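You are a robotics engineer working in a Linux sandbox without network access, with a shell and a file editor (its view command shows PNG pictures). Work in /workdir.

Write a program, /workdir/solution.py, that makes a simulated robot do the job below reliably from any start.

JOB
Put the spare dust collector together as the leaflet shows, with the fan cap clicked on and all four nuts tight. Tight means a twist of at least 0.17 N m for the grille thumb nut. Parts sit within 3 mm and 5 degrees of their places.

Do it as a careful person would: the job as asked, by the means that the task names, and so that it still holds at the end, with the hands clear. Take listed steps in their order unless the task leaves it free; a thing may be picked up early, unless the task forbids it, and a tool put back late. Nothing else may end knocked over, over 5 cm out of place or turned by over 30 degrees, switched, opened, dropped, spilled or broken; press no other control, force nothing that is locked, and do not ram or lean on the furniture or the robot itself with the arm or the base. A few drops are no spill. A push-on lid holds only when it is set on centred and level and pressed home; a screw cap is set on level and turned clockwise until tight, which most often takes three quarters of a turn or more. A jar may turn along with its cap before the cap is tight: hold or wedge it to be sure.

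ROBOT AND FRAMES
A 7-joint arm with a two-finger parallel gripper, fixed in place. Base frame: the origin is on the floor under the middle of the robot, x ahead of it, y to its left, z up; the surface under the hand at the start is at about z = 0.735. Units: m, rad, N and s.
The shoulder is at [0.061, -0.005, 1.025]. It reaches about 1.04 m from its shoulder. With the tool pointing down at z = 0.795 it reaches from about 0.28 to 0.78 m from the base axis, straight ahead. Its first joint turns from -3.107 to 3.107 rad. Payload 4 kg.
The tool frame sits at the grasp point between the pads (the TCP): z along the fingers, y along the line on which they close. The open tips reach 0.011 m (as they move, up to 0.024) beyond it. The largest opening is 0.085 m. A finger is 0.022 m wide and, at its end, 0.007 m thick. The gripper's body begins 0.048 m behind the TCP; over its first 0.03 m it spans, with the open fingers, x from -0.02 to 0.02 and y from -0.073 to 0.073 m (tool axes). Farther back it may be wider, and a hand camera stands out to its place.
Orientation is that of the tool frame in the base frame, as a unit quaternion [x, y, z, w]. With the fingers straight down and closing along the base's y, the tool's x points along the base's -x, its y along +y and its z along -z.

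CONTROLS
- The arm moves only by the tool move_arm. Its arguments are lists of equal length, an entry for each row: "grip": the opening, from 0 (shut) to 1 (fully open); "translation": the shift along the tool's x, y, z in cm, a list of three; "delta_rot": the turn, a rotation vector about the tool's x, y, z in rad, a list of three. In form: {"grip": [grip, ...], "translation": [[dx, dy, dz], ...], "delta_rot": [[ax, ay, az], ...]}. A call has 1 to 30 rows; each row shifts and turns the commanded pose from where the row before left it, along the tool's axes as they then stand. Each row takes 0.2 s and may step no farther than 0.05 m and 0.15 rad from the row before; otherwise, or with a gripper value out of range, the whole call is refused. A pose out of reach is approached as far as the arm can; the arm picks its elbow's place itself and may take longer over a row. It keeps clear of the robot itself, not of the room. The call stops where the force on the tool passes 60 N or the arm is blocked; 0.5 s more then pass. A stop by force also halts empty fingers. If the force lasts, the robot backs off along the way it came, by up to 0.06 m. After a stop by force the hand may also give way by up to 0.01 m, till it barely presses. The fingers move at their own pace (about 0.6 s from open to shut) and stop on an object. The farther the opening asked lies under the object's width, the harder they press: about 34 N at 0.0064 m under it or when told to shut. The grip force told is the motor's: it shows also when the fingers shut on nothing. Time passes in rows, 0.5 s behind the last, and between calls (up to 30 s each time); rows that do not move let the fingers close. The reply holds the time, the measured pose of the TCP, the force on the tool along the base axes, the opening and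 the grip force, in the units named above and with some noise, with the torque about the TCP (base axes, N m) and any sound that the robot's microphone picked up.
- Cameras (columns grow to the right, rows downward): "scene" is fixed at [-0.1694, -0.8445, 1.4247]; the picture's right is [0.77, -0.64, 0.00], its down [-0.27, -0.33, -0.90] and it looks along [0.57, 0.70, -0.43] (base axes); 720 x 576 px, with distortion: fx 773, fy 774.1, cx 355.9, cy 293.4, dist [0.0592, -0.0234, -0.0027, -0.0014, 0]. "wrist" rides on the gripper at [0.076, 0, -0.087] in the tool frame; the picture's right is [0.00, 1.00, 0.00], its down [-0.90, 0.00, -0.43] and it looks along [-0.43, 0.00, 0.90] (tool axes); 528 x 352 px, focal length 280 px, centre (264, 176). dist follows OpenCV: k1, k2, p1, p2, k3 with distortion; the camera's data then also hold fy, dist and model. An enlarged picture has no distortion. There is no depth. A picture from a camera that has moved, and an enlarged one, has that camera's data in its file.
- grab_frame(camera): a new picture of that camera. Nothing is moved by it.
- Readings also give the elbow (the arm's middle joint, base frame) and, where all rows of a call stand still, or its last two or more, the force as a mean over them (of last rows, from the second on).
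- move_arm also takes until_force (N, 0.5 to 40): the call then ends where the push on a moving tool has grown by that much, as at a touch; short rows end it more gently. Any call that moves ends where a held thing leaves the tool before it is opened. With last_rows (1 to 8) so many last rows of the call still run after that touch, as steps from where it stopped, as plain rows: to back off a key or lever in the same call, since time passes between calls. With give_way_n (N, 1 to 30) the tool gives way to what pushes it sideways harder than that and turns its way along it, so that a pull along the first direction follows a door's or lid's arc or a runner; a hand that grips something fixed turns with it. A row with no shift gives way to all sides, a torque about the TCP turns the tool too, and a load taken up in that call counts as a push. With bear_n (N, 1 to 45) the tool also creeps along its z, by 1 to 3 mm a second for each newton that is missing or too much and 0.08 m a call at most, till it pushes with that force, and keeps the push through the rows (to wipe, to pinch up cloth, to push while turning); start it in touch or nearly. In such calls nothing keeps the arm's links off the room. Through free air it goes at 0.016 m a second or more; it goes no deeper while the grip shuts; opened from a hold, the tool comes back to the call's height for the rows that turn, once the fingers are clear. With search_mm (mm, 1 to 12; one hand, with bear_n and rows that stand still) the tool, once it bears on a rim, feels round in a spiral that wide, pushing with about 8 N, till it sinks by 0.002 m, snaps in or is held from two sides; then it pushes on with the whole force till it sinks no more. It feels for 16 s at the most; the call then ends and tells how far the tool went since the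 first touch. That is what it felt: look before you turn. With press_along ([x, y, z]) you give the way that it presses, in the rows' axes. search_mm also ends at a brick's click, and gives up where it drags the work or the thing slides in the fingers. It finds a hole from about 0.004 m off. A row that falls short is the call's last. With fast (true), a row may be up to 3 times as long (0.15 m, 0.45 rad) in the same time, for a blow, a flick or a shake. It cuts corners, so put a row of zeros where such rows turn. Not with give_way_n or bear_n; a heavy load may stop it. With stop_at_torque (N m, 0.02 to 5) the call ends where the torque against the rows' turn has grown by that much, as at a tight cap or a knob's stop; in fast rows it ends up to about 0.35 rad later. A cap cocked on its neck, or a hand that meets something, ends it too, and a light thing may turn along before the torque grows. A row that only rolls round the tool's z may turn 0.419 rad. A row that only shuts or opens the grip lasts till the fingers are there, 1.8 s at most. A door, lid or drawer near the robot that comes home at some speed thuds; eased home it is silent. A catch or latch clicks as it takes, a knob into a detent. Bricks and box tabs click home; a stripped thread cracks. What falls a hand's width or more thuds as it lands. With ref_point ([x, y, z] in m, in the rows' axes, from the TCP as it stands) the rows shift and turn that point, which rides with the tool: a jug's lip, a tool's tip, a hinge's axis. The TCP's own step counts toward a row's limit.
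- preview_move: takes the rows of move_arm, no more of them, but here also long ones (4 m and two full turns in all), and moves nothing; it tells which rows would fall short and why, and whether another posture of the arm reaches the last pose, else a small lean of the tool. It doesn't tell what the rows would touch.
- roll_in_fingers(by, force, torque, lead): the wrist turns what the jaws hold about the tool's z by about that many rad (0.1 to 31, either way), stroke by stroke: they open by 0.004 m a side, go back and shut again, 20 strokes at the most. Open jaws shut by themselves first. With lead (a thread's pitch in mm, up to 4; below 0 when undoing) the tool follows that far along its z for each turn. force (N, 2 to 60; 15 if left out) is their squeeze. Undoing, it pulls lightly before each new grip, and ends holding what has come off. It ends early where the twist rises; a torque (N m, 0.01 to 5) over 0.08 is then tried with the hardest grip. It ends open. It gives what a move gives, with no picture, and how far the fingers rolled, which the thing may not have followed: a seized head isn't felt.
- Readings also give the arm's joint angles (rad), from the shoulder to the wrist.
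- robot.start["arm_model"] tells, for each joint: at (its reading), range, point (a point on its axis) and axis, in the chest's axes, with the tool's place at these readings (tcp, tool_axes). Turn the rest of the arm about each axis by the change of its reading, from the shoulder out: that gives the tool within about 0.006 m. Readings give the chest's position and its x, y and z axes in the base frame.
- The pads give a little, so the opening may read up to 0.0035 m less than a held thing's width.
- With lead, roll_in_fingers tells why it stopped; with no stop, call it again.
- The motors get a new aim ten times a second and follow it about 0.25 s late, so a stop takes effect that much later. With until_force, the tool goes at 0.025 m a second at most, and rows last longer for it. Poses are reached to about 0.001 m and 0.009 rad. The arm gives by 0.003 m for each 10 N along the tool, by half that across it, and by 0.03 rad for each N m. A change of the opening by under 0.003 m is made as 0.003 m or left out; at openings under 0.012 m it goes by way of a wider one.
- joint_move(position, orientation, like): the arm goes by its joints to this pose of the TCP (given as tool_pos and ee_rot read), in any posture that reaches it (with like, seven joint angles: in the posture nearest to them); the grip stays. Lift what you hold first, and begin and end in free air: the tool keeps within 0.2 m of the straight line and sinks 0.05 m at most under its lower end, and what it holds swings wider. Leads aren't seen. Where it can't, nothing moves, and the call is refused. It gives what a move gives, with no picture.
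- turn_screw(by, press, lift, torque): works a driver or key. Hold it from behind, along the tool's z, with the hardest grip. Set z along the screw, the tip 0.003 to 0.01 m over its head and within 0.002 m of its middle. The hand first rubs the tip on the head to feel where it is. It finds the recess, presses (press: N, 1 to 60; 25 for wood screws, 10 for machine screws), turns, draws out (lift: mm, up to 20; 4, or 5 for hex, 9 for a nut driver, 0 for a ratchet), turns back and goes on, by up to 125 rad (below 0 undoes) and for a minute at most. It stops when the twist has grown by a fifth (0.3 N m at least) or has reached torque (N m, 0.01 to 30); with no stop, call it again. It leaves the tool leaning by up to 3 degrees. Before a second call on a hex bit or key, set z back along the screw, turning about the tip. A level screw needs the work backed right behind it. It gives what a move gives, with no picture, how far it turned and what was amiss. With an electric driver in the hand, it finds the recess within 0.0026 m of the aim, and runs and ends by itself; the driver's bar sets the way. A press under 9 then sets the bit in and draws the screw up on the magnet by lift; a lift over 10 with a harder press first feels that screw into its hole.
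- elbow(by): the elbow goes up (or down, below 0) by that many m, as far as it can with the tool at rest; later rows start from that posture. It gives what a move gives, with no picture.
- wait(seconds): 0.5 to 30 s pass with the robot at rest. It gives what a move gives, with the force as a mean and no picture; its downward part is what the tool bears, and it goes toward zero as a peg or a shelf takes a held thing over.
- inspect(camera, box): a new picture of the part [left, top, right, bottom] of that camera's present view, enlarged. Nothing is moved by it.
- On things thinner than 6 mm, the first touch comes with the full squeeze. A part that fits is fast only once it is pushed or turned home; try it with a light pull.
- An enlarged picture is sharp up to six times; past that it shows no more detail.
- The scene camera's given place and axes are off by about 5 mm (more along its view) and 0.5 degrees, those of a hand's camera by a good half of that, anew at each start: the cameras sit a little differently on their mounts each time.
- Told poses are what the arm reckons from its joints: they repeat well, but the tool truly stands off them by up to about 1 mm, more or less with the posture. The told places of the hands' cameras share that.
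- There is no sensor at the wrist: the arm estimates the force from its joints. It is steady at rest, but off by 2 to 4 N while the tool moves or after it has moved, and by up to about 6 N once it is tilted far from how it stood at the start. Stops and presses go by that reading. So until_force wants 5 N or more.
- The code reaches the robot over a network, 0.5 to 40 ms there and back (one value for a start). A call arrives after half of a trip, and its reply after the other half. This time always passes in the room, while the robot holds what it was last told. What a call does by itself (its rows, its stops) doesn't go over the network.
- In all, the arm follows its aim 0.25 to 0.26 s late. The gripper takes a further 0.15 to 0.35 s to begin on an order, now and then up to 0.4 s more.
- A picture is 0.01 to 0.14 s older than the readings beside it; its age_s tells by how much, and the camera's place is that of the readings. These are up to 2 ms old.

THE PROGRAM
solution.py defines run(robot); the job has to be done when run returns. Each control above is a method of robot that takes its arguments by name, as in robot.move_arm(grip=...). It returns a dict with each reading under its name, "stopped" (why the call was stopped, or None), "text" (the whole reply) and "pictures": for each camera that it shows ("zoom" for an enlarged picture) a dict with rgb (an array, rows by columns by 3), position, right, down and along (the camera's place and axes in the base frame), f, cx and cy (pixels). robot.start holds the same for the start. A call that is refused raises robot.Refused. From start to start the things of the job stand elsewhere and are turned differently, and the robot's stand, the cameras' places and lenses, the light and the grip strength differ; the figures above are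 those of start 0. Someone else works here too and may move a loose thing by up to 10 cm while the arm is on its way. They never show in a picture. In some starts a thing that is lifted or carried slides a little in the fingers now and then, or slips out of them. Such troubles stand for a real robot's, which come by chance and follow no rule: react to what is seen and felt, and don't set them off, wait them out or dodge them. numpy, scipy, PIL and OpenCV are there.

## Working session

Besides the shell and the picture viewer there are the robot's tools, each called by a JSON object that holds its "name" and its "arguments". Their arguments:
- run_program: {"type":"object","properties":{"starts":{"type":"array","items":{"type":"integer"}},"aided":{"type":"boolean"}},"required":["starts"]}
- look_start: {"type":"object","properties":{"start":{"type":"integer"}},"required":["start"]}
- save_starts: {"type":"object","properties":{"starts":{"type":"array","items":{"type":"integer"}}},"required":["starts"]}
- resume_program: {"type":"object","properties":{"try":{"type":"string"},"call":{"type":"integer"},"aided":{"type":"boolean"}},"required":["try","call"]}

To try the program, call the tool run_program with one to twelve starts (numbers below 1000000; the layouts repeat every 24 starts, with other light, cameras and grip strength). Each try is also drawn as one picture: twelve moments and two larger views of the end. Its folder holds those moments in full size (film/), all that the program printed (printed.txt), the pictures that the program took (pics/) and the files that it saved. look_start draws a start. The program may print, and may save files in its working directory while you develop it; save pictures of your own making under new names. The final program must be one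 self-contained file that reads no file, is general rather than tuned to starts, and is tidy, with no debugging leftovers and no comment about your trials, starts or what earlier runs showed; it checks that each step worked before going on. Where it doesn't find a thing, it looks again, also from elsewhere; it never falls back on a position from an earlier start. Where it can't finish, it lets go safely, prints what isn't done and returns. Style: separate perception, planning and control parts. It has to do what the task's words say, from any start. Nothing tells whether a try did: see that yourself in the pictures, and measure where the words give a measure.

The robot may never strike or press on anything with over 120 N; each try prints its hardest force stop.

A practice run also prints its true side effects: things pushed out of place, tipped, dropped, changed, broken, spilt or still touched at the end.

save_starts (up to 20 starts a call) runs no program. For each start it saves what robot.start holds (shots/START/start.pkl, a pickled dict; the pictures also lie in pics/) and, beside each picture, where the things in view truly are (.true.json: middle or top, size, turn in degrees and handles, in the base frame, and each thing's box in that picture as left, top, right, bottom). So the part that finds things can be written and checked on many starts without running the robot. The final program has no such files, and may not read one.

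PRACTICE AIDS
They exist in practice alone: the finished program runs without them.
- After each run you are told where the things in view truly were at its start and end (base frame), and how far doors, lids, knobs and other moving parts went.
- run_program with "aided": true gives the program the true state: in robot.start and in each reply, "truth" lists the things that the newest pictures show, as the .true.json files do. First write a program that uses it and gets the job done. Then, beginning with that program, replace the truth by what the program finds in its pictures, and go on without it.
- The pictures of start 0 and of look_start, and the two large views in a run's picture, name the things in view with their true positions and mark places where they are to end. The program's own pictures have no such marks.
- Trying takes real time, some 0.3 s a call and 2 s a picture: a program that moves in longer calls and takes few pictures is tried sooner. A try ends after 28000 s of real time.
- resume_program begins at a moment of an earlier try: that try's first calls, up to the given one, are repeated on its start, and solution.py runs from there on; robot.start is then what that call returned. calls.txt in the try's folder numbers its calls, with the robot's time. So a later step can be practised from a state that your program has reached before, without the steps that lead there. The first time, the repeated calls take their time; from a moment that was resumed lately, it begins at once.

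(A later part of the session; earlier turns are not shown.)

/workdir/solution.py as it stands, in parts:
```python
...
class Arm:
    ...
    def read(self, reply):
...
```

```bash
cd /workdir
cp solution.py dev/final_051.py; python -c "
import ast,sys
ast.parse(open('solution.py').read()); print('ok')"; grep -n -E "open\(|pickle|truth|debug|imwrite" solution.py | head; df -h /workdir | tail -1
```

```text
ok
/dev/vda        252G  7.0G   75G   9% /
```

{"name": "run_program", "arguments": {"starts": [468,469,470,471,472,473,474,475,476,477,478,479]}}

```text
start 468: the program ran to its end; ended at 1223 s after 657 calls; force stops 0; side effects: none; picture: runs/051_start468/film.png
truly, at the start (base frame, m): dust collector housing middle [0.62, 0.219, 0.784], turned 20.0 degrees; fan motor middle [0.382, 0.565, 0.757], turned 15.0 degrees; fan wheel middle [0.634, 0.426, 0.747], turned 83.0 degrees; spacer sleeve middle [0.778, 0.065, 0.76], turned 123.0 degrees; spacer sleeve middle [0.586, 0.012, 0.764], turned -60.0 degrees; spacer sleeve middle [0.756, 0.141, 0.76], turned 33.0 degrees; spacer sleeve middle [0.757, -0.059, 0.764], turned -139.0 degrees; filter frame middle [0.695, 0.598, 0.75], turned -90.0 degrees; pleated filter middle [0.567, 0.644, 0.747], turned 9.0 degrees; pleated filter middle [0.551, -0.25, 0.747], turned -11.0 degrees; slotted grille middle [0.781, -0.228, 0.754], turned 67.0 degrees; wrist rest middle [0.763, 0.432, 0.751], turned -90.0 degrees; fan cap middle [0.362, 0.366, 0.74], turned -163.0 degrees; grille thumb nut middle [0.534, 0.062, 0.742], turned 94.0 degrees; grille thumb nut middle [0.578, -0.037, 0.746], turned -155.0 degrees; grille thumb nut middle [0.416, -0.201, 0.742], turned 123.0 degrees
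truly, at the end (base frame, m): dust collector housing middle [0.616, 0.218, 0.784], turned 19.0 degrees; filter frame middle [0.616, 0.217, 0.807], turned 19.0 degrees; pleated filter middle [0.649, 0.229, 0.809], turned 19.0 degrees; pleated filter middle [0.582, 0.205, 0.809], turned -161.0 degrees; slotted grille middle [0.615, 0.217, 0.828], turned 19.0 degrees; wrist rest middle [0.595, 0.275, 0.834], turned -161.0 degrees; grille thumb nut middle [0.694, 0.18, 0.829], turned -170.0 degrees; grille thumb nut middle [0.538, 0.255, 0.829], turned -140.0 degrees; grille thumb nut middle [0.579, 0.14, 0.829], turned 136.0 degrees; grille thumb nut middle [0.653, 0.295, 0.829], turned -166.0 degrees; fan parts tray middle [0.645, 0.53, 0.739], turned -90.0 degrees
The dust collector is assembled.

start 469: the program ran to its end; ended at 1172 s after 620 calls; force stops 0; side effects: none; picture: runs/051_start469/film.png
truly, at the start (base frame, m): dust collector housing middle [0.647, 0.129, 0.784], turned -1.0 degrees; fan motor middle [0.55, 0.358, 0.76], turned -90.0 degrees; fan wheel middle [0.679, 0.379, 0.747], turned -90.0 degrees; spacer sleeve middle [0.638, -0.028, 0.764], turned 68.0 degrees; spacer sleeve middle [0.633, -0.09, 0.764], turned -180.0 degrees; spacer sleeve middle [0.705, 0.251, 0.76], turned -25.0 degrees; spacer sleeve middle [0.628, -0.128, 0.764], turned -68.0 degrees; filter frame middle [0.695, 0.548, 0.75], turned -90.0 degrees; pleated filter middle [0.553, 0.55, 0.747], turned 0.0 degrees; pleated filter middle [0.567, -0.232, 0.747], turned -17.0 degrees; slotted grille middle [0.695, -0.248, 0.756], turned -90.0 degrees; wrist rest middle [0.763, 0.382, 0.751], turned -90.0 degrees; fan cap middle [0.445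, 0.521, 0.74], turned -169.0 degrees; grille thumb nut middle [0.589, 0.011, 0.742], turned 12.0 degrees; grille thumb nut middle [0.676, -0.138, 0.746], turned -38.0 degrees; grille thumb nut middle [0.426, -0.025, 0.742], turned -128.0 degrees
truly, at the end (base frame, m): dust collector housing middle [0.646, 0.129, 0.784], turned -2.0 degrees; filter frame middle [0.645, 0.13, 0.807], turned -2.0 degrees; pleated filter middle [0.681, 0.129, 0.809], turned -2.0 degrees; pleated filter middle [0.609, 0.13, 0.809], turned 178.0 degrees; slotted grille middle [0.645, 0.13, 0.828], turned -2.0 degrees; wrist rest middle [0.648, 0.192, 0.834], turned 178.0 degrees; grille thumb nut middle [0.705, 0.067, 0.829], turned -70.0 degrees; grille thumb nut middle [0.587, 0.192, 0.829], turned -100.0 degrees; grille thumb nut middle [0.583, 0.07, 0.829], turned -95.0 degrees; grille thumb nut middle [0.709, 0.189, 0.829], turned -4.0 degrees; grille parts tray middle [0.645, -0.18, 0.741], turned -90.0 degrees; dust collector leaflet middle [0.909, 0.123, 0.868], turned -88.0 degrees; fan parts tray middle [0.645, 0.48, 0.739], turned -90.0 degrees
The dust collector is assembled.

start 470: the program ran to its end; ended at 1144 s after 616 calls; force stops 0; side effects: none; picture: runs/051_start470/film.png
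truly, at the start (base frame, m): dust collector housing middle [0.596, 0.111, 0.784], turned -174.0 degrees; fan motor middle [0.556, 0.378, 0.76], turned 156.0 degrees; fan wheel middle [0.679, 0.329, 0.747], turned -90.0 degrees; spacer sleeve middle [0.73, 0.111, 0.76], turned 142.0 degrees; spacer sleeve middle [0.768, -0.151, 0.764], turned -176.0 degrees; spacer sleeve middle [0.757, -0.012, 0.76], turned -162.0 degrees; spacer sleeve middle [0.662, -0.189, 0.764], turned -118.0 degrees; filter frame middle [0.695, 0.498, 0.75], turned -90.0 degrees; pleated filter middle [0.553, 0.5, 0.747], turned 0.0 degrees; pleated filter middle [0.56, -0.239, 0.747], turned 8.0 degrees; slotted grille middle [0.725, -0.316, 0.756], turned -8.0 degrees; wrist rest middle [0.763, 0.332, 0.751], turned -90.0 degrees; fan cap middle [0.398, 0.381, 0.74], turned 131.0 degrees; grille thumb nut middle [0.626, -0.159, 0.746], turned -95.0 degrees; grille thumb nut middle [0.705, -0.132, 0.746], turned -105.0 degrees; grille thumb nut middle [0.498, -0.323, 0.746], turned -133.0 degrees
truly, at the end (base frame, m): dust collector housing middle [0.595, 0.111, 0.784], turned -172.0 degrees; filter frame middle [0.596, 0.112, 0.807], turned 8.0 degrees; pleated filter middle [0.631, 0.116, 0.809], turned 7.0 degrees; pleated filter middle [0.561, 0.106, 0.809], turned -172.0 degrees; slotted grille middle [0.596, 0.111, 0.828], turned -172.0 degrees; wrist rest middle [0.604, 0.05, 0.834], turned -172.0 degrees; grille thumb nut middle [0.543, 0.043, 0.829], turned -56.0 degrees; grille thumb nut middle [0.664, 0.059, 0.829], turned -127.0 degrees; grille thumb nut middle [0.526, 0.163, 0.829], turned -125.0 degrees; grille thumb nut middle [0.647, 0.18, 0.829], turned 119.0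 degrees; grille parts tray middle [0.635, -0.229, 0.741], turned -91.0 degrees; dust collector leaflet middle [0.909, 0.107, 0.868], turned -88.0 degrees
The dust collector is assembled.

start 471: the program ran to its end; ended at 1204 s after 671 calls; force stops 0; side effects: none; picture: runs/051_start471/film.png
truly, at the start (base frame, m): dust collector housing middle [0.538, 0.157, 0.784], turned 132.0 degrees; fan motor middle [0.55, 0.526, 0.76], turned -94.0 degrees; fan wheel middle [0.655, 0.396, 0.748], turned -172.0 degrees; spacer sleeve middle [0.734, 0.178, 0.76], turned 70.0 degrees; spacer sleeve middle [0.631, -0.142, 0.764], turned -99.0 degrees; spacer sleeve middle [0.681, 0.262, 0.76], turned 88.0 degrees; spacer sleeve middle [0.694, -0.088, 0.764], turned -153.0 degrees; filter frame middle [0.695, 0.548, 0.75], turned -90.0 degrees; pleated filter middle [0.386, 0.335, 0.743], turned 140.0 degrees; pleated filter middle [0.545, -0.307, 0.747], turned 125.0 degrees; slotted grille middle [0.695, -0.248, 0.756], turned -90.0 degrees; wrist rest middle [0.763, 0.382, 0.751], turned -90.0 degrees; fan cap middle [0.543, 0.45, 0.744], turned 70.0 degrees; grille thumb nut middle [0.576, -0.127, 0.746], turned -95.0 degrees; grille thumb nut middle [0.766, -0.124, 0.746], turned -30.0 degrees; grille thumb nut middle [0.421, -0.014, 0.742], turned 45.0 degrees
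truly, at the end (base frame, m): dust collector housing middle [0.538, 0.156, 0.784], turned 132.0 degrees; filter frame middle [0.538, 0.155, 0.807], turned -48.0 degrees; pleated filter middle [0.514, 0.182, 0.809], turned 132.0 degrees; pleated filter middle [0.562, 0.128, 0.809], turned 132.0 degrees; slotted grille middle [0.539, 0.155, 0.828], turned 131.0 degrees; wrist rest middle [0.493, 0.114, 0.834], turned 131.0 degrees; grille thumb nut middle [0.543, 0.242, 0.829], turned -52.0 degrees; grille thumb nut middle [0.624, 0.15, 0.829], turned 8.0 degrees; grille thumb nut middle [0.533, 0.07, 0.829], turned 37.0 degrees; grille thumb nut middle [0.452, 0.161, 0.829], turned 97.0 degrees; grille parts tray middle [0.645, -0.18, 0.741], turned -90.0 degrees; dust collector leaflet middle [0.9, 0.15, 0.868], turned -90.0 degrees
The dust collector is assembled.

start 472: the program ran to its end; ended at 1187 s after 651 calls; force stops 0; side effects: none; picture: runs/051_start472/film.png
truly, at the start (base frame, m): dust collector housing middle [0.551, 0.261, 0.784], turned -38.0 degrees; fan motor middle [0.361, 0.442, 0.757], turned 112.0 degrees; fan wheel middle [0.679, 0.479, 0.747], turned -90.0 degrees; spacer sleeve middle [0.749, 0.219, 0.76], turned 6.0 degrees; spacer sleeve middle [0.586, 0.055, 0.764], turned -13.0 degrees; spacer sleeve middle [0.663, 0.036, 0.764], turned 39.0 degrees; spacer sleeve middle [0.691, -0.024, 0.764], turned -12.0 degrees; filter frame middle [0.626, 0.636, 0.75], turned 0.0 degrees; pleated filter middle [0.354, 0.604, 0.743], turned -155.0 degrees; pleated filter middle [0.542, -0.103, 0.747], turned 1.0 degrees; slotted grille middle [0.695, -0.148, 0.756], turned -90.0 degrees; wrist rest middle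 [0.763, 0.482, 0.751], turned -90.0 degrees; fan cap middle [0.509, 0.438, 0.744], turned 100.0 degrees; grille thumb nut middle [0.764, 0.008, 0.746], turned 20.0 degrees; grille thumb nut middle [0.587, 0.01, 0.746], turned 61.0 degrees; grille thumb nut middle [0.46, 0.073, 0.742], turned -24.0 degrees
truly, at the end (base frame, m): dust collector housing middle [0.548, 0.26, 0.784], turned -39.0 degrees; filter frame middle [0.547, 0.26, 0.807], turned -39.0 degrees; pleated filter middle [0.519, 0.283, 0.809], turned 141.0 degrees; pleated filter middle [0.575, 0.238, 0.809], turned 141.0 degrees; slotted grille middle [0.547, 0.26, 0.828], turned -39.0 degrees; wrist rest middle [0.586, 0.309, 0.834], turned -39.0 degrees; grille thumb nut middle [0.634, 0.27, 0.829], turned 65.0 degrees; grille thumb nut middle [0.462, 0.251, 0.829], turned 102.0 degrees; grille thumb nut middle [0.557, 0.174, 0.829], turned -54.0 degrees; grille thumb nut middle [0.539, 0.346, 0.829], turned 70.0 degrees; grille parts tray middle [0.645, -0.08, 0.741], turned -90.0 degrees
The dust collector is assembled.

start 473: the program ran to its end; ended at 1137 s after 611 calls; force stops 0; side effects: none; picture: runs/051_start473/film.png
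truly, at the start (base frame, m): dust collector housing middle [0.524, 0.077, 0.784], turned 118.0 degrees; fan motor middle [0.37, 0.349, 0.757], turned 180.0 degrees; fan wheel middle [0.679, 0.329, 0.747], turned -90.0 degrees; spacer sleeve middle [0.678, -0.045, 0.76], turned 163.0 degrees; spacer sleeve middle [0.65, -0.133, 0.764], turned 115.0 degrees; spacer sleeve middle [0.755, -0.109, 0.764], turned 99.0 degrees; spacer sleeve middle [0.78, -0.16, 0.764], turned -37.0 degrees; filter frame middle [0.695, 0.498, 0.75], turned -90.0 degrees; pleated filter middle [0.531, 0.508, 0.747], turned 171.0 degrees; pleated filter middle [0.553, -0.315, 0.747], turned 0.0 degrees; slotted grille middle [0.732, -0.294, 0.756], turned -147.0 degrees; wrist rest middle [0.763, 0.332, 0.751], turned -90.0 degrees; fan cap middle [0.45, 0.459, 0.74], turned -13.0 degrees; grille thumb nut middle [0.584, -0.075, 0.746], turned -124.0 degrees; grille thumb nut middle [0.588, -0.184, 0.746], turned -147.0 degrees; grille thumb nut middle [0.536, -0.238, 0.746], turned -175.0 degrees
truly, at the end (base frame, m): dust collector housing middle [0.523, 0.076, 0.784], turned 118.0 degrees; filter frame middle [0.524, 0.075, 0.807], turned -62.0 degrees; pleated filter middle [0.541, 0.043, 0.809], turned 118.0 degrees; pleated filter middle [0.507, 0.107, 0.809], turned 118.0 degrees; slotted grille middle [0.524, 0.075, 0.828], turned 118.0 degrees; wrist rest middle [0.468, 0.046, 0.834], turned 118.0 degrees; grille thumb nut middle [0.548, 0.158, 0.829], turned -42.0 degrees; grille thumb nut middle [0.441, 0.101, 0.829], turned -164.0 degrees; grille thumb nut middle [0.606, 0.05, 0.829], turned -160.0 degrees; grille thumb nut middle [0.498, -0.007, 0.829], turned -13.0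 degrees; grille parts tray middle [0.645, -0.23, 0.741], turned -90.0 degrees; dust collector leaflet middle [0.914, 0.121, 0.868], turned -91.0 degrees
The dust collector is assembled.

start 474: the program ran to its end; ended at 1394 s after 732 calls; force stops 0; side effects: none; picture: runs/051_start474/film.png
truly, at the start (base frame, m): dust collector housing middle [0.709, 0.129, 0.784], turned 164.0 degrees; fan motor middle [0.562, 0.399, 0.76], turned 112.0 degrees; fan wheel middle [0.682, 0.373, 0.748], turned 104.0 degrees; spacer sleeve middle [0.705, -0.02, 0.764], turned -174.0 degrees; spacer sleeve middle [0.673, -0.258, 0.764], turned 68.0 degrees; spacer sleeve middle [0.806, -0.024, 0.764], turned -142.0 degrees; spacer sleeve middle [0.577, 0.015, 0.76], turned -177.0 degrees; filter frame middle [0.716, 0.535, 0.75], turned -86.0 degrees; pleated filter middle [0.575, 0.528, 0.747], turned 4.0 degrees; pleated filter middle [0.591, -0.226, 0.747], turned 154.0 degrees; slotted grille middle [0.788, -0.219, 0.756], turned 87.0 degrees; wrist rest middle [0.795, 0.374, 0.751], turned -86.0 degrees; fan cap middle [0.598, 0.449, 0.744], turned 97.0 degrees; grille thumb nut middle [0.643, -0.048, 0.746], turned -90.0 degrees; grille thumb nut middle [0.643, -0.106, 0.746], turned -90.0 degrees; grille thumb nut middle [0.57, -0.035, 0.746], turned -144.0 degrees
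truly, at the end (base frame, m): dust collector housing middle [0.665, 0.098, 0.784], turned 163.0 degrees; filter frame middle [0.665, 0.098, 0.807], turned -17.0 degrees; pleated filter middle [0.7, 0.088, 0.809], turned -17.0 degrees; pleated filter middle [0.631, 0.109, 0.809], turned 163.0 degrees; slotted grille middle [0.665, 0.098, 0.828], turned 163.0 degrees; wrist rest middle [0.648, 0.039, 0.834], turned 163.0 degrees; grille thumb nut middle [0.741, 0.139, 0.829], turned 8.0 degrees; grille thumb nut middle [0.589, 0.058, 0.829], turned -82.0 degrees; grille thumb nut middle [0.624, 0.174, 0.829], turned -143.0 degrees; grille thumb nut middle [0.705, 0.022, 0.829], turned -115.0 degrees; grille parts tray middle [0.695, -0.18, 0.741], turned -90.0 degrees
The dust collector is assembled.

start 475: the program ran to its end; ended at 1114 s after 603 calls; force stops 0; side effects: none; picture: runs/051_start475/film.png
truly, at the start (base frame, m): dust collector housing middle [0.623, 0.065, 0.784], turned 2.0 degrees; fan motor middle [0.383, 0.267, 0.757], turned -81.0 degrees; fan wheel middle [0.639, 0.285, 0.747], turned -56.0 degrees; spacer sleeve middle [0.709, -0.134, 0.764], turned 167.0 degrees; spacer sleeve middle [0.769, -0.237, 0.764], turned 39.0 degrees; spacer sleeve middle [0.735, -0.052, 0.76], turned -99.0 degrees; spacer sleeve middle [0.636, -0.223, 0.764], turned 59.0 degrees; filter frame middle [0.695, 0.448, 0.75], turned -90.0 degrees; pleated filter middle [0.419, 0.374, 0.743], turned 4.0 degrees; pleated filter middle [0.553, -0.365, 0.747], turned 0.0 degrees; slotted grille middle [0.695, -0.348, 0.756], turned -90.0 degrees; wrist rest middle [0.763, 0.282, 0.751], turned -90.0 degrees; fan cap middle [0.517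, 0.23, 0.744], turned -50.0 degrees; grille thumb nut middle [0.576, -0.203, 0.746], turned -89.0 degrees; grille thumb nut middle [0.546, -0.086, 0.742], turned 57.0 degrees; grille thumb nut middle [0.44, -0.338, 0.742], turned -147.0 degrees
truly, at the end (base frame, m): dust collector housing middle [0.622, 0.066, 0.784], turned 2.0 degrees; filter frame middle [0.621, 0.065, 0.807], turned 2.0 degrees; pleated filter middle [0.657, 0.066, 0.809], turned 2.0 degrees; pleated filter middle [0.586, 0.064, 0.809], turned -178.0 degrees; slotted grille middle [0.622, 0.065, 0.828], turned 1.0 degrees; wrist rest middle [0.62, 0.128, 0.834], turned -178.0 degrees; grille thumb nut middle [0.559, 0.125, 0.829], turned -65.0 degrees; grille thumb nut middle [0.685, 0.006, 0.829], turned 117.0 degrees; grille thumb nut middle [0.563, 0.003, 0.829], turned -150.0 degrees; grille thumb nut middle [0.681, 0.128, 0.829], turned 28.0 degrees; fan parts tray middle [0.649, 0.384, 0.739], turned -90.0 degrees; dust collector leaflet middle [0.918, 0.051, 0.868], turned -89.0 degrees
The dust collector is assembled.

start 476: the program ran to its end; ended at 1382 s after 718 calls; force stops 0; side effects: none; picture: runs/051_start476/film.png
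truly, at the start (base frame, m): dust collector housing middle [0.621, 0.351, 0.784], turned -153.0 degrees; fan motor middle [0.542, 0.535, 0.76], turned -85.0 degrees; fan wheel middle [0.649, 0.58, 0.747], turned -49.0 degrees; spacer sleeve middle [0.766, 0.164, 0.764], turned -79.0 degrees; spacer sleeve middle [0.636, 0.129, 0.764], turned -1.0 degrees; spacer sleeve middle [0.671, 0.18, 0.764], turned -165.0 degrees; spacer sleeve middle [0.721, 0.061, 0.764], turned -41.0 degrees; filter frame middle [0.695, 0.748, 0.75], turned -90.0 degrees; pleated filter middle [0.425, 0.562, 0.743], turned 178.0 degrees; pleated filter middle [0.543, -0.085, 0.747], turned -162.0 degrees; slotted grille middle [0.741, -0.078, 0.756], turned 160.0 degrees; wrist rest middle [0.763, 0.582, 0.751], turned -90.0 degrees; fan cap middle [0.342, 0.531, 0.74], turned -94.0 degrees; grille thumb nut middle [0.605, 0.008, 0.746], turned -62.0 degrees; grille thumb nut middle [0.774, 0.118, 0.746], turned -80.0 degrees; grille thumb nut middle [0.537, 0.152, 0.746], turned -90.0 degrees
truly, at the end (base frame, m): dust collector housing middle [0.612, 0.309, 0.784], turned -151.0 degrees; filter frame middle [0.612, 0.309, 0.807], turned -151.0 degrees; pleated filter middle [0.644, 0.327, 0.809], turned -152.0 degrees; pleated filter middle [0.581, 0.293, 0.809], turned 29.0 degrees; slotted grille middle [0.612, 0.309, 0.828], turned -151.0 degrees; wrist rest middle [0.642, 0.254, 0.834], turned -152.0 degrees; grille thumb nut middle [0.636, 0.392, 0.829], turned -11.0 degrees; grille thumb nut middle [0.529, 0.334, 0.829], turned -40.0 degrees; grille thumb nut middle [0.694, 0.285, 0.829], turned -103.0 degrees; grille thumb nut middle [0.587, 0.226, 0.829], turned -38.0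 degrees; grille parts tray middle [0.645, 0.02, 0.741], turned -90.0 degrees
The dust collector is assembled.

start 477: the program ran to its end; ended at 1191 s after 695 calls; force stops 0; side effects: none; picture: runs/051_start477/film.png
truly, at the start (base frame, m): dust collector housing middle [0.616, 0.079, 0.784], turned -116.0 degrees; fan motor middle [0.463, 0.411, 0.757], turned -77.0 degrees; fan wheel middle [0.679, 0.329, 0.747], turned -90.0 degrees; spacer sleeve middle [0.707, -0.1, 0.764], turned 48.0 degrees; spacer sleeve middle [0.689, -0.139, 0.764], turned -38.0 degrees; spacer sleeve middle [0.775, 0.083, 0.76], turned 91.0 degrees; spacer sleeve middle [0.694, -0.176, 0.764], turned -120.0 degrees; filter frame middle [0.695, 0.498, 0.75], turned -90.0 degrees; pleated filter middle [0.552, 0.363, 0.747], turned 30.0 degrees; pleated filter middle [0.532, -0.172, 0.747], turned -1.0 degrees; slotted grille middle [0.695, -0.298, 0.756], turned -90.0 degrees; wrist rest middle [0.763, 0.332, 0.751], turned -90.0 degrees; fan cap middle [0.457, 0.509, 0.74], turned -36.0 degrees; grille thumb nut middle [0.593, -0.098, 0.746], turned -90.0 degrees; grille thumb nut middle [0.583, -0.19, 0.746], turned -122.0 degrees; grille thumb nut middle [0.53, -0.287, 0.746], turned 146.0 degrees
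truly, at the end (base frame, m): dust collector housing middle [0.615, 0.079, 0.784], turned -116.0 degrees; filter frame middle [0.616, 0.079, 0.807], turned -116.0 degrees; pleated filter middle [0.631, 0.112, 0.809], turned 64.0 degrees; pleated filter middle [0.599, 0.047, 0.809], turned 64.0 degrees; slotted grille middle [0.616, 0.079, 0.828], turned -116.0 degrees; wrist rest middle [0.671, 0.052, 0.834], turned -116.0 degrees; grille thumb nut middle [0.587, 0.161, 0.829], turned -84.0 degrees; grille thumb nut middle [0.534, 0.051, 0.829], turned -121.0 degrees; grille thumb nut middle [0.697, 0.107, 0.829], turned 178.0 degrees; grille thumb nut middle [0.643, -0.003, 0.829], turned 33.0 degrees; grille parts tray middle [0.645, -0.23, 0.741], turned -90.0 degrees; dust collector leaflet middle [0.91, 0.114, 0.868], turned -93.0 degrees
The dust collector is assembled.

start 478: the program ran to its end; ended at 1499 s after 795 calls; force stops 0; side effects: none; picture: runs/051_start478/film.png
truly, at the start (base frame, m): dust collector housing middle [0.543, 0.247, 0.784], turned 2.0 degrees; fan motor middle [0.362, 0.445, 0.757], turned -21.0 degrees; fan wheel middle [0.679, 0.479, 0.747], turned -90.0 degrees; spacer sleeve middle [0.695, 0.03, 0.764], turned -59.0 degrees; spacer sleeve middle [0.646, -0.058, 0.764], turned -1.0 degrees; spacer sleeve middle [0.637, 0.119, 0.76], turned -1.0 degrees; spacer sleeve middle [0.716, -0.052, 0.764], turned -119.0 degrees; filter frame middle [0.695, 0.648, 0.75], turned -90.0 degrees; pleated filter middle [0.574, 0.684, 0.747], turned 6.0 degrees; pleated filter middle [0.537, -0.128, 0.747], turned -44.0 degrees; slotted grille middle [0.69, -0.166, 0.756], turned -90.0 degrees; wrist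 rest middle [0.763, 0.482, 0.751], turned -90.0 degrees; fan cap middle [0.406, 0.52, 0.74], turned -61.0 degrees; grille thumb nut middle [0.589, 0.035, 0.746], turned -90.0 degrees; grille thumb nut middle [0.589, -0.023, 0.746], turned -90.0 degrees; grille thumb nut middle [0.547, 0.05, 0.746], turned -58.0 degrees
truly, at the end (base frame, m): dust collector housing middle [0.54, 0.248, 0.784], turned 2.0 degrees; filter frame middle [0.54, 0.248, 0.807], turned -178.0 degrees; pleated filter middle [0.576, 0.249, 0.809], turned 2.0 degrees; pleated filter middle [0.504, 0.247, 0.809], turned 2.0 degrees; slotted grille middle [0.54, 0.248, 0.828], turned 2.0 degrees; wrist rest middle [0.538, 0.31, 0.834], turned -178.0 degrees; grille thumb nut middle [0.599, 0.311, 0.829], turned -106.0 degrees; grille thumb nut middle [0.478, 0.307, 0.829], turned -74.0 degrees; grille thumb nut middle [0.603, 0.189, 0.829], turned -134.0 degrees; grille thumb nut middle [0.481, 0.185, 0.829], turned -75.0 degrees; grille parts tray middle [0.64, -0.097, 0.741], turned -90.0 degrees
The dust collector is assembled.

start 479: the program ran to its end; ended at 1336 s after 774 calls; force stops 0; side effects: none; picture: runs/051_start479/film.png
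truly, at the start (base frame, m): dust collector housing middle [0.595, 0.108, 0.784], turned -22.0 degrees; fan motor middle [0.424, 0.401, 0.757], turned 17.0 degrees; fan wheel middle [0.679, 0.329, 0.748], turned -90.0 degrees; spacer sleeve middle [0.739, 0.0, 0.76], turned -53.0 degrees; spacer sleeve middle [0.673, -0.175, 0.764], turned 145.0 degrees; spacer sleeve middle [0.629, -0.036, 0.76], turned -116.0 degrees; spacer sleeve middle [0.586, -0.036, 0.76], turned 145.0 degrees; filter frame middle [0.615, 0.495, 0.75], turned -4.0 degrees; pleated filter middle [0.405, 0.269, 0.743], turned 83.0 degrees; pleated filter middle [0.573, -0.243, 0.747], turned 2.0 degrees; slotted grille middle [0.786, -0.31, 0.754], turned 161.0 degrees; wrist rest middle [0.744, 0.436, 0.751], turned -90.0 degrees; fan cap middle [0.366, 0.341, 0.74], turned 141.0 degrees; grille thumb nut middle [0.65, -0.288, 0.746], turned 153.0 degrees; grille thumb nut middle [0.592, -0.33, 0.746], turned 53.0 degrees; grille thumb nut middle [0.415, -0.066, 0.742], turned -11.0 degrees
truly, at the end (base frame, m): dust collector housing middle [0.594, 0.107, 0.784], turned -22.0 degrees; filter frame middle [0.595, 0.107, 0.807], turned -22.0 degrees; pleated filter middle [0.562, 0.12, 0.809], turned 158.0 degrees; pleated filter middle [0.629, 0.094, 0.809], turned 158.0 degrees; slotted grille middle [0.595, 0.107, 0.828], turned -22.0 degrees; wrist rest middle [0.618, 0.164, 0.834], turned 158.0 degrees; grille thumb nut middle [0.674, 0.141, 0.829], turned 156.0 degrees; grille thumb nut middle [0.628, 0.028, 0.829], turned 154.0 degrees; grille thumb nut middle [0.515, 0.074, 0.829], turned 6.0 degrees; grille thumb nut middle [0.561, 0.187, 0.829], turned 62.0 degrees; fan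 parts tray middle [0.645, 0.43, 0.739], turned -90.0 degrees; dust collector leaflet middle [0.911, 0.108, 0.868], turned -90.0 degrees
The dust collector is assembled.
```

```bash
cd /workdir
cmp solution.py dev/final_051.py && echo same; for d in runs/051_start*; do echo "$d: $(tr '\n' '|' < $d/printed.txt | cut -c1-200) left=$(grep -c 'left the tool' $d/calls.txt) thud=$(grep -c thud $d/calls.txt) snap=$(grep -c -E 'snap|click' $d/calls.txt)"; done; head -5 runs/051_start474/calls.txt; grep -n -i -E "nearer|slide|SHIFT|def bring" src/*.py | head -30
```

```text
same
runs/051_start468: The dust collector is assembled.| left=0 thud=0 snap=0
runs/051_start469: The dust collector is assembled.| left=0 thud=0 snap=0
runs/051_start470: The dust collector is assembled.| left=0 thud=0 snap=0
runs/051_start471: The dust collector is assembled.| left=0 thud=0 snap=0
runs/051_start472: The dust collector is assembled.| left=0 thud=0 snap=0
runs/051_start473: The dust collector is assembled.| left=0 thud=0 snap=0
runs/051_start474: The dust collector is assembled.| left=0 thud=0 snap=0
runs/051_start475: The dust collector is assembled.| left=0 thud=0 snap=0
runs/051_start476: The dust collector is assembled.| left=0 thud=0 snap=0
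runs/051_start477: The dust collector is assembled.| left=0 thud=0 snap=0
runs/051_start478: The dust collector is assembled.| left=0 thud=0 snap=0
runs/051_start479: The dust collector is assembled.| left=0 thud=0 snap=0
1 3.6 s joint_move
2 5.5 s move_arm
3 5.5 s inspect
4 6.9 s move_arm
5 6.9 s inspect
src/a_head.py:79:    def shifted(self, shift):
src/a_head.py:80:        return Pose(self.p + shift, self.R)
src/a_head.py:83:        return self.shifted(height * UP)
src/c_models.py:54:        return pose.shifted(-np.r_[pose(self.middle)[:2], pose(self.skin)[:, 2].min() * any(tilt)])
src/d_fit.py:95:        """Pixel motion of points for each shift along, and turn about, the base axes (n, 2, 6)."""
src/d_fit.py:124:def spread(shift, angles, axes=None):
src/d_fit.py:126:    deviations = np.r_[np.broadcast_to(shift, 3) * MM, np.radians(np.broadcast_to(angles, 3))]
src/d_fit.py:132:    """The pose after a shift and a turn about the part's middle."""
src/d_fit.py:133:    return pose.turned(change[3:], pose(kind.middle)).shifted(change[:3])
src/f_find.py:109:def resting(kind, shift, height=2.5):
src/f_find.py:112:    return spread((shift, shift, height), (tilt, tilt, 4))
src/g_reach.py:89:        """The pose, shifted toward the base as far as it is out of reach."""
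src/g_reach.py:92:        return tool.shifted(np.r_[unit(wrist[:2]) * min(0.0, room - norm(wrist[:2])), 0.0])
src/h_plan.py:187:    return pose.shifted(-np.r_[pose(kind.middle)[:2], lowest])
src/h_plan.py:195:    return tool.shifted(-22 * MM * np.sign(across[2]) * unit(across * (1, 1, 0))).raised(2 * MM)
src/h_plan.py:289:        """Distance from the others after such a shift; loose ones give way and count as farther off."""
src/h_plan.py:308:               for pose in (tool, hovering(tool, 0.0), tool.shifted(DRAG * way))):
src/h_plan.py:309:            return tool, tool.shifted(DRAG * way)
src/h_plan.py:345:def nearer_places(scene, reach, housing):
src/h_plan.py:352:            place = housing.pose.shifted(way * yawed(inward + angle)[:, 0]).turned(twist * UP)
src/h_plan.py:353:            if studs_in_reach(reach, place.shifted(-3 * MM * yawed(inward)[:, 0])):
src/k_arm.py:41:        shifts, turns, last = [], [], self.aim
src/k_arm.py:43:            shifts.append((last.R.T @ (pose.p - last.p) * 100).tolist())
src/k_arm.py:47:        self.read(self.call("move_arm", grip=[grip] * len(poses), translation=shifts,
src/m_hand.py:41:        above = self.reach.drawn_in(tool.shifted(ahead * (part.middle - tool(CAMERA.p)) * (1, 1, 0)))
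src/m_hand.py:67:            self.origin = tool.shifted(miss)
src/m_hand.py:84:        part.pose = part.pose.shifted(tool.R[:, 1] * ((tool.p - pinch) @ tool.R[:, 1]))
src/m_hand.py:99:            slide = scale ** 2 * spread((2.5, 0.7, 3.5), (1.5, 5, 2), view.tool.R)
src/m_hand.py:100:            found = self.observer.match(part, view, part.covariance + slide)
src/m_hand.py:107:            part.covariance = part.covariance + slide
```

View /workdir/runs/051_start474/film.png

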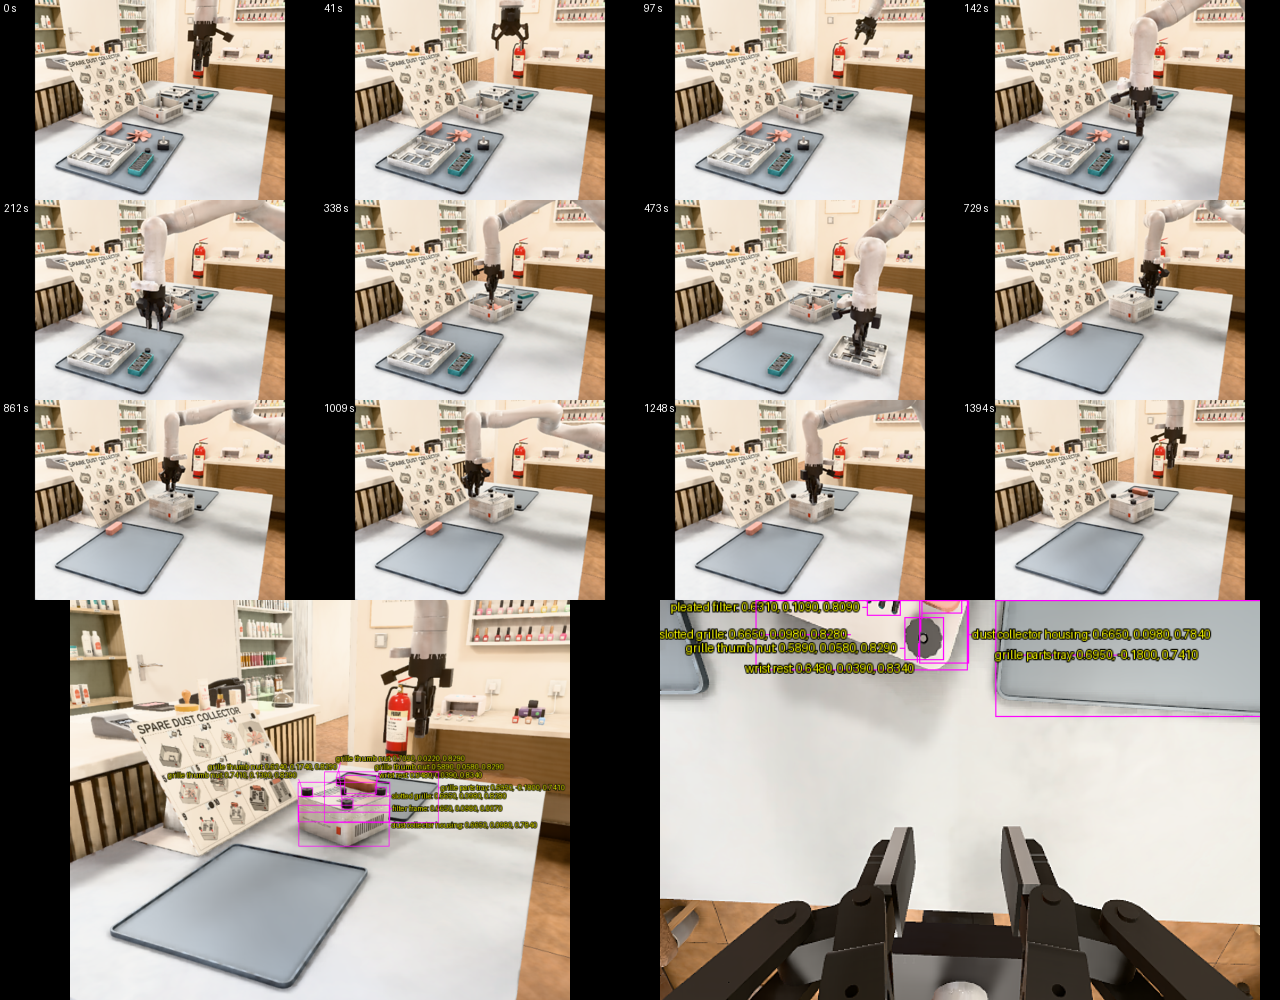

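```bash
cd /workdir && sed -n 325,385p src/h_plan.py; cat src/g_reach.py
```

```text
            rough = scene.ground.roughness(spot + disc)
            if rough < 0.02:
                spots.append((30 * rough + 0.3 * norm(spot - part.middle) + 2 * abs(radius - handy)
                              - 3 * min(room, 0.1), spot))
    for _, spot in sorted(spots, key=lambda spot: spot[0]):
        if len(chosen) < 3 and all(norm(spot - other) > 50 * MM for other in chosen):
            chosen.append(spot)
    return chosen


def screwing_pose(reach, stud, spin, rise=0.0):
    """The upright tool pose that holds a nut down on the grille at a stud."""
    return reach.upright(np.r_[stud[:2], TABLE + 91 * MM + tip_reach(24 * MM) + rise], spin)


def studs_in_reach(reach, housing):
    return all(reach.allows(screwing_pose(reach, housing((x * MM, y * MM, 0)), 0.0, 20 * MM))
               for x, y in STUDS)


def nearer_places(scene, reach, housing):
    """Places to which the housing can be slid so that all its nuts can be turned, best first."""
    outline = np.pad(Block.outline(np.full(2, 84 * MM), 16 * MM, 4 * MM)[0], ((0, 0), (0, 1)))
    others = scene.near(housing.middle, 0.2, [housing])
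    inward, places = reach.bearing(housing.middle) + math.pi, []
    for angle, twist in itertools.product(np.arange(-0.8, 0.9, 0.2), (0.0, -0.12, 0.12, -0.24, 0.24)):
        for way in np.arange(5, 130, 3) * MM:
            place = housing.pose.shifted(way * yawed(inward + angle)[:, 0]).turned(twist * UP)
            if studs_in_reach(reach, place.shifted(-3 * MM * yawed(inward)[:, 0])):
                swept = np.vstack([housing.pose.toward(place, share)(outline) for share in (0.3, 0.65, 1)])
                blocked = sum((other.kind.distance(other.pose.inverse()(swept + 10 * MM * UP)) < 0).any()
                              for other in others)
                cost = way + 0.03 * abs(twist) + blocked + 0.2 * scene.ground.roughness(swept)
                places.append((cost, place))
                break
    return [place for _, place in sorted(places, key=lambda place: place[0])]


def viewpoint(scene, reach, point, distance, spins, look):
    """A tool pose whose camera sees a point along `look`, leaning as far as it has to."""
    ray = CAMERA.R @ unit([0.0, -0.23, 1.0])
    options = itertools.product(np.arange(-0.48, 1.3, 0.06), range(len(spins)))
    for lean, rank in sorted(options, key=lambda option: abs(option[0]) + 0.1 * option[1]):
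        upright = reach.upright(point, spins[rank]).R
        rotation = turn_between(upright @ ray, turn(reach.outward_lean(point, lean)) @ look) @ upright
        tool = Pose(point - rotation @ (distance * ray + CAMERA.p), rotation)
        if reach.allows(tool) and scene.clearance(tool, OPENING, scene.near(tool.p, 0.1)) > 15 * MM:
            return tool
    return None


def survey_points(scene, reach, radii, span, spacing):
    """Points on arcs round the base, to and fro on both sides of the housing."""
    middle = reach.bearing(scene.parts[0].middle) if scene.parts else 0.0
    return [reach.point(middle + side * (-1) ** k, radius, TABLE) for k, radius in enumerate(radii)
            for side in np.linspace(-span, span, 1 + round(2 * span * radius / spacing))]


def route(scene, reach, start, end, height, load=None):
    """Poses that rise to the height, swing round the base clear of the stand and come down again.



# =============================================================================
# Planning
# =============================================================================

TOOL_DOWN = np.diag([-1.0, 1.0, -1.0])
SPIN_LIMIT = 2.65


class Reach:
    """What the arm can reach with its elbow up, from the arm model.

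    The tool's orientation is told by its lean (a level rotation vector) and its spin, which is
    0 with the camera on the far side and is bounded by the last joint.
    """

    def __init__(self, start):
        model, chest = start["arm_model"], Pose(start["chest position"], np.array(start["chest axes"]).T)
        points, axes = chest(model["point"]), unit(np.array(model["axis"]) @ chest.R.T)
        self.shoulder = np.r_[points[0, :2], points[1, 2]]
        self.upper = abs((points[3] - points[1]) @ axes[2])
        self.fore = abs((points[5] - points[3]) @ axes[4])
        self.hand = abs((chest(model["tcp"]) - points[5]) @ axes[6])
        self.longest = self.upper + self.fore - 22 * MM

    def wrist(self, tool):
        return tool.p - self.hand * tool.R[:, 2] - self.shoulder

    def bearing(self, point):
        return math.atan2(point[1] - self.shoulder[1], point[0] - self.shoulder[0])

    def radius(self, point):
        return norm(np.asarray(point)[:2] - self.shoulder[:2])

    def point(self, bearing, radius, z):
        return np.r_[self.shoulder[:2] + radius * yawed(bearing)[:2, 0], z]

    def joints(self, tool):
        wrist = self.wrist(tool)
        span = min(norm(wrist), self.upper + self.fore)
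        elbow = math.acos(np.clip(
            (span ** 2 - self.upper ** 2 - self.fore ** 2) / (2 * self.upper * self.fore), -1, 1))
        base = math.atan2(wrist[1], wrist[0])
        lift = (math.atan2(norm(wrist[:2]), wrist[2])
                - math.atan2(self.fore * math.sin(elbow), self.upper + self.fore * math.cos(elbow)))
        rest = (yawed(base) @ turn([0, lift + elbow, 0])).T @ tool.R @ yawed(math.pi)
        twist = math.atan2(rest[1, 2], rest[0, 2])
        bend = math.acos(np.clip(rest[2, 2], -1, 1))
        roll = math.atan2(rest[2, 1], -rest[2, 0])
        return np.array([base, lift, 0.0, elbow, -twist, bend, -roll])

    def allows(self, tool):
        if not 0.27 < norm(self.wrist(tool)) <= self.longest:
            return False
        spin = self.lean_and_spin(tool)[1]
        if abs(spin) > SPIN_LIMIT:
            return False
        _, lift, _, _, twist, bend, roll = self.joints(tool)
        return (lift > 0.25 and 0.15 < bend < 1.95 and abs(twist) < 1.45
                and abs(roll) < SPIN_LIMIT and abs(roll - spin) < 2)

    def swivel(self, tool, elbow):
        """How far the elbow has swung out from its highest place: the angle and the height lost."""
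        axis, arm = unit(self.wrist(tool)), elbow - self.shoulder
        out, top = arm - axis * (arm @ axis), unit(UP - axis * axis[2])
        return math.acos(np.clip(unit(out) @ top, -1, 1)), (norm(out) - out @ top) * top[2]

    def strain(self, tool):
        """A small cost for a spin near its limit."""
        return 0.02 * self.lean_and_spin(tool)[1] ** 2

    def lean_and_spin(self, tool):
        x, y, z = tool.R[:, 2]
        lean = np.array([y, -x, 0.0]) * math.atan2(math.hypot(x, y), -z) / max(math.hypot(x, y), 1e-9)
        upright = Pose(R=turn(-lean) @ tool.R @ TOOL_DOWN)
        return lean, wrap(upright.yaw - self.bearing(tool.p) + math.pi)

    def orientation(self, point, lean, spin):
        return turn(lean) @ yawed(self.bearing(point) + spin - math.pi) @ TOOL_DOWN

    def upright(self, point, spin):
        return Pose(point, self.orientation(point, np.zeros(3), spin))

    def outward_lean(self, point, angle):
        return yawed(self.bearing(point)) @ np.array([0.0, -angle, 0.0])

    def drawn_in(self, tool):
        """The pose, shifted toward the base as far as it is out of reach."""
        wrist = self.wrist(tool)
        room = math.sqrt(max((self.longest + 5 * MM) ** 2 - wrist[2] ** 2, 0.01))
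        return tool.shifted(np.r_[unit(wrist[:2]) * min(0.0, room - norm(wrist[:2])), 0.0])
```

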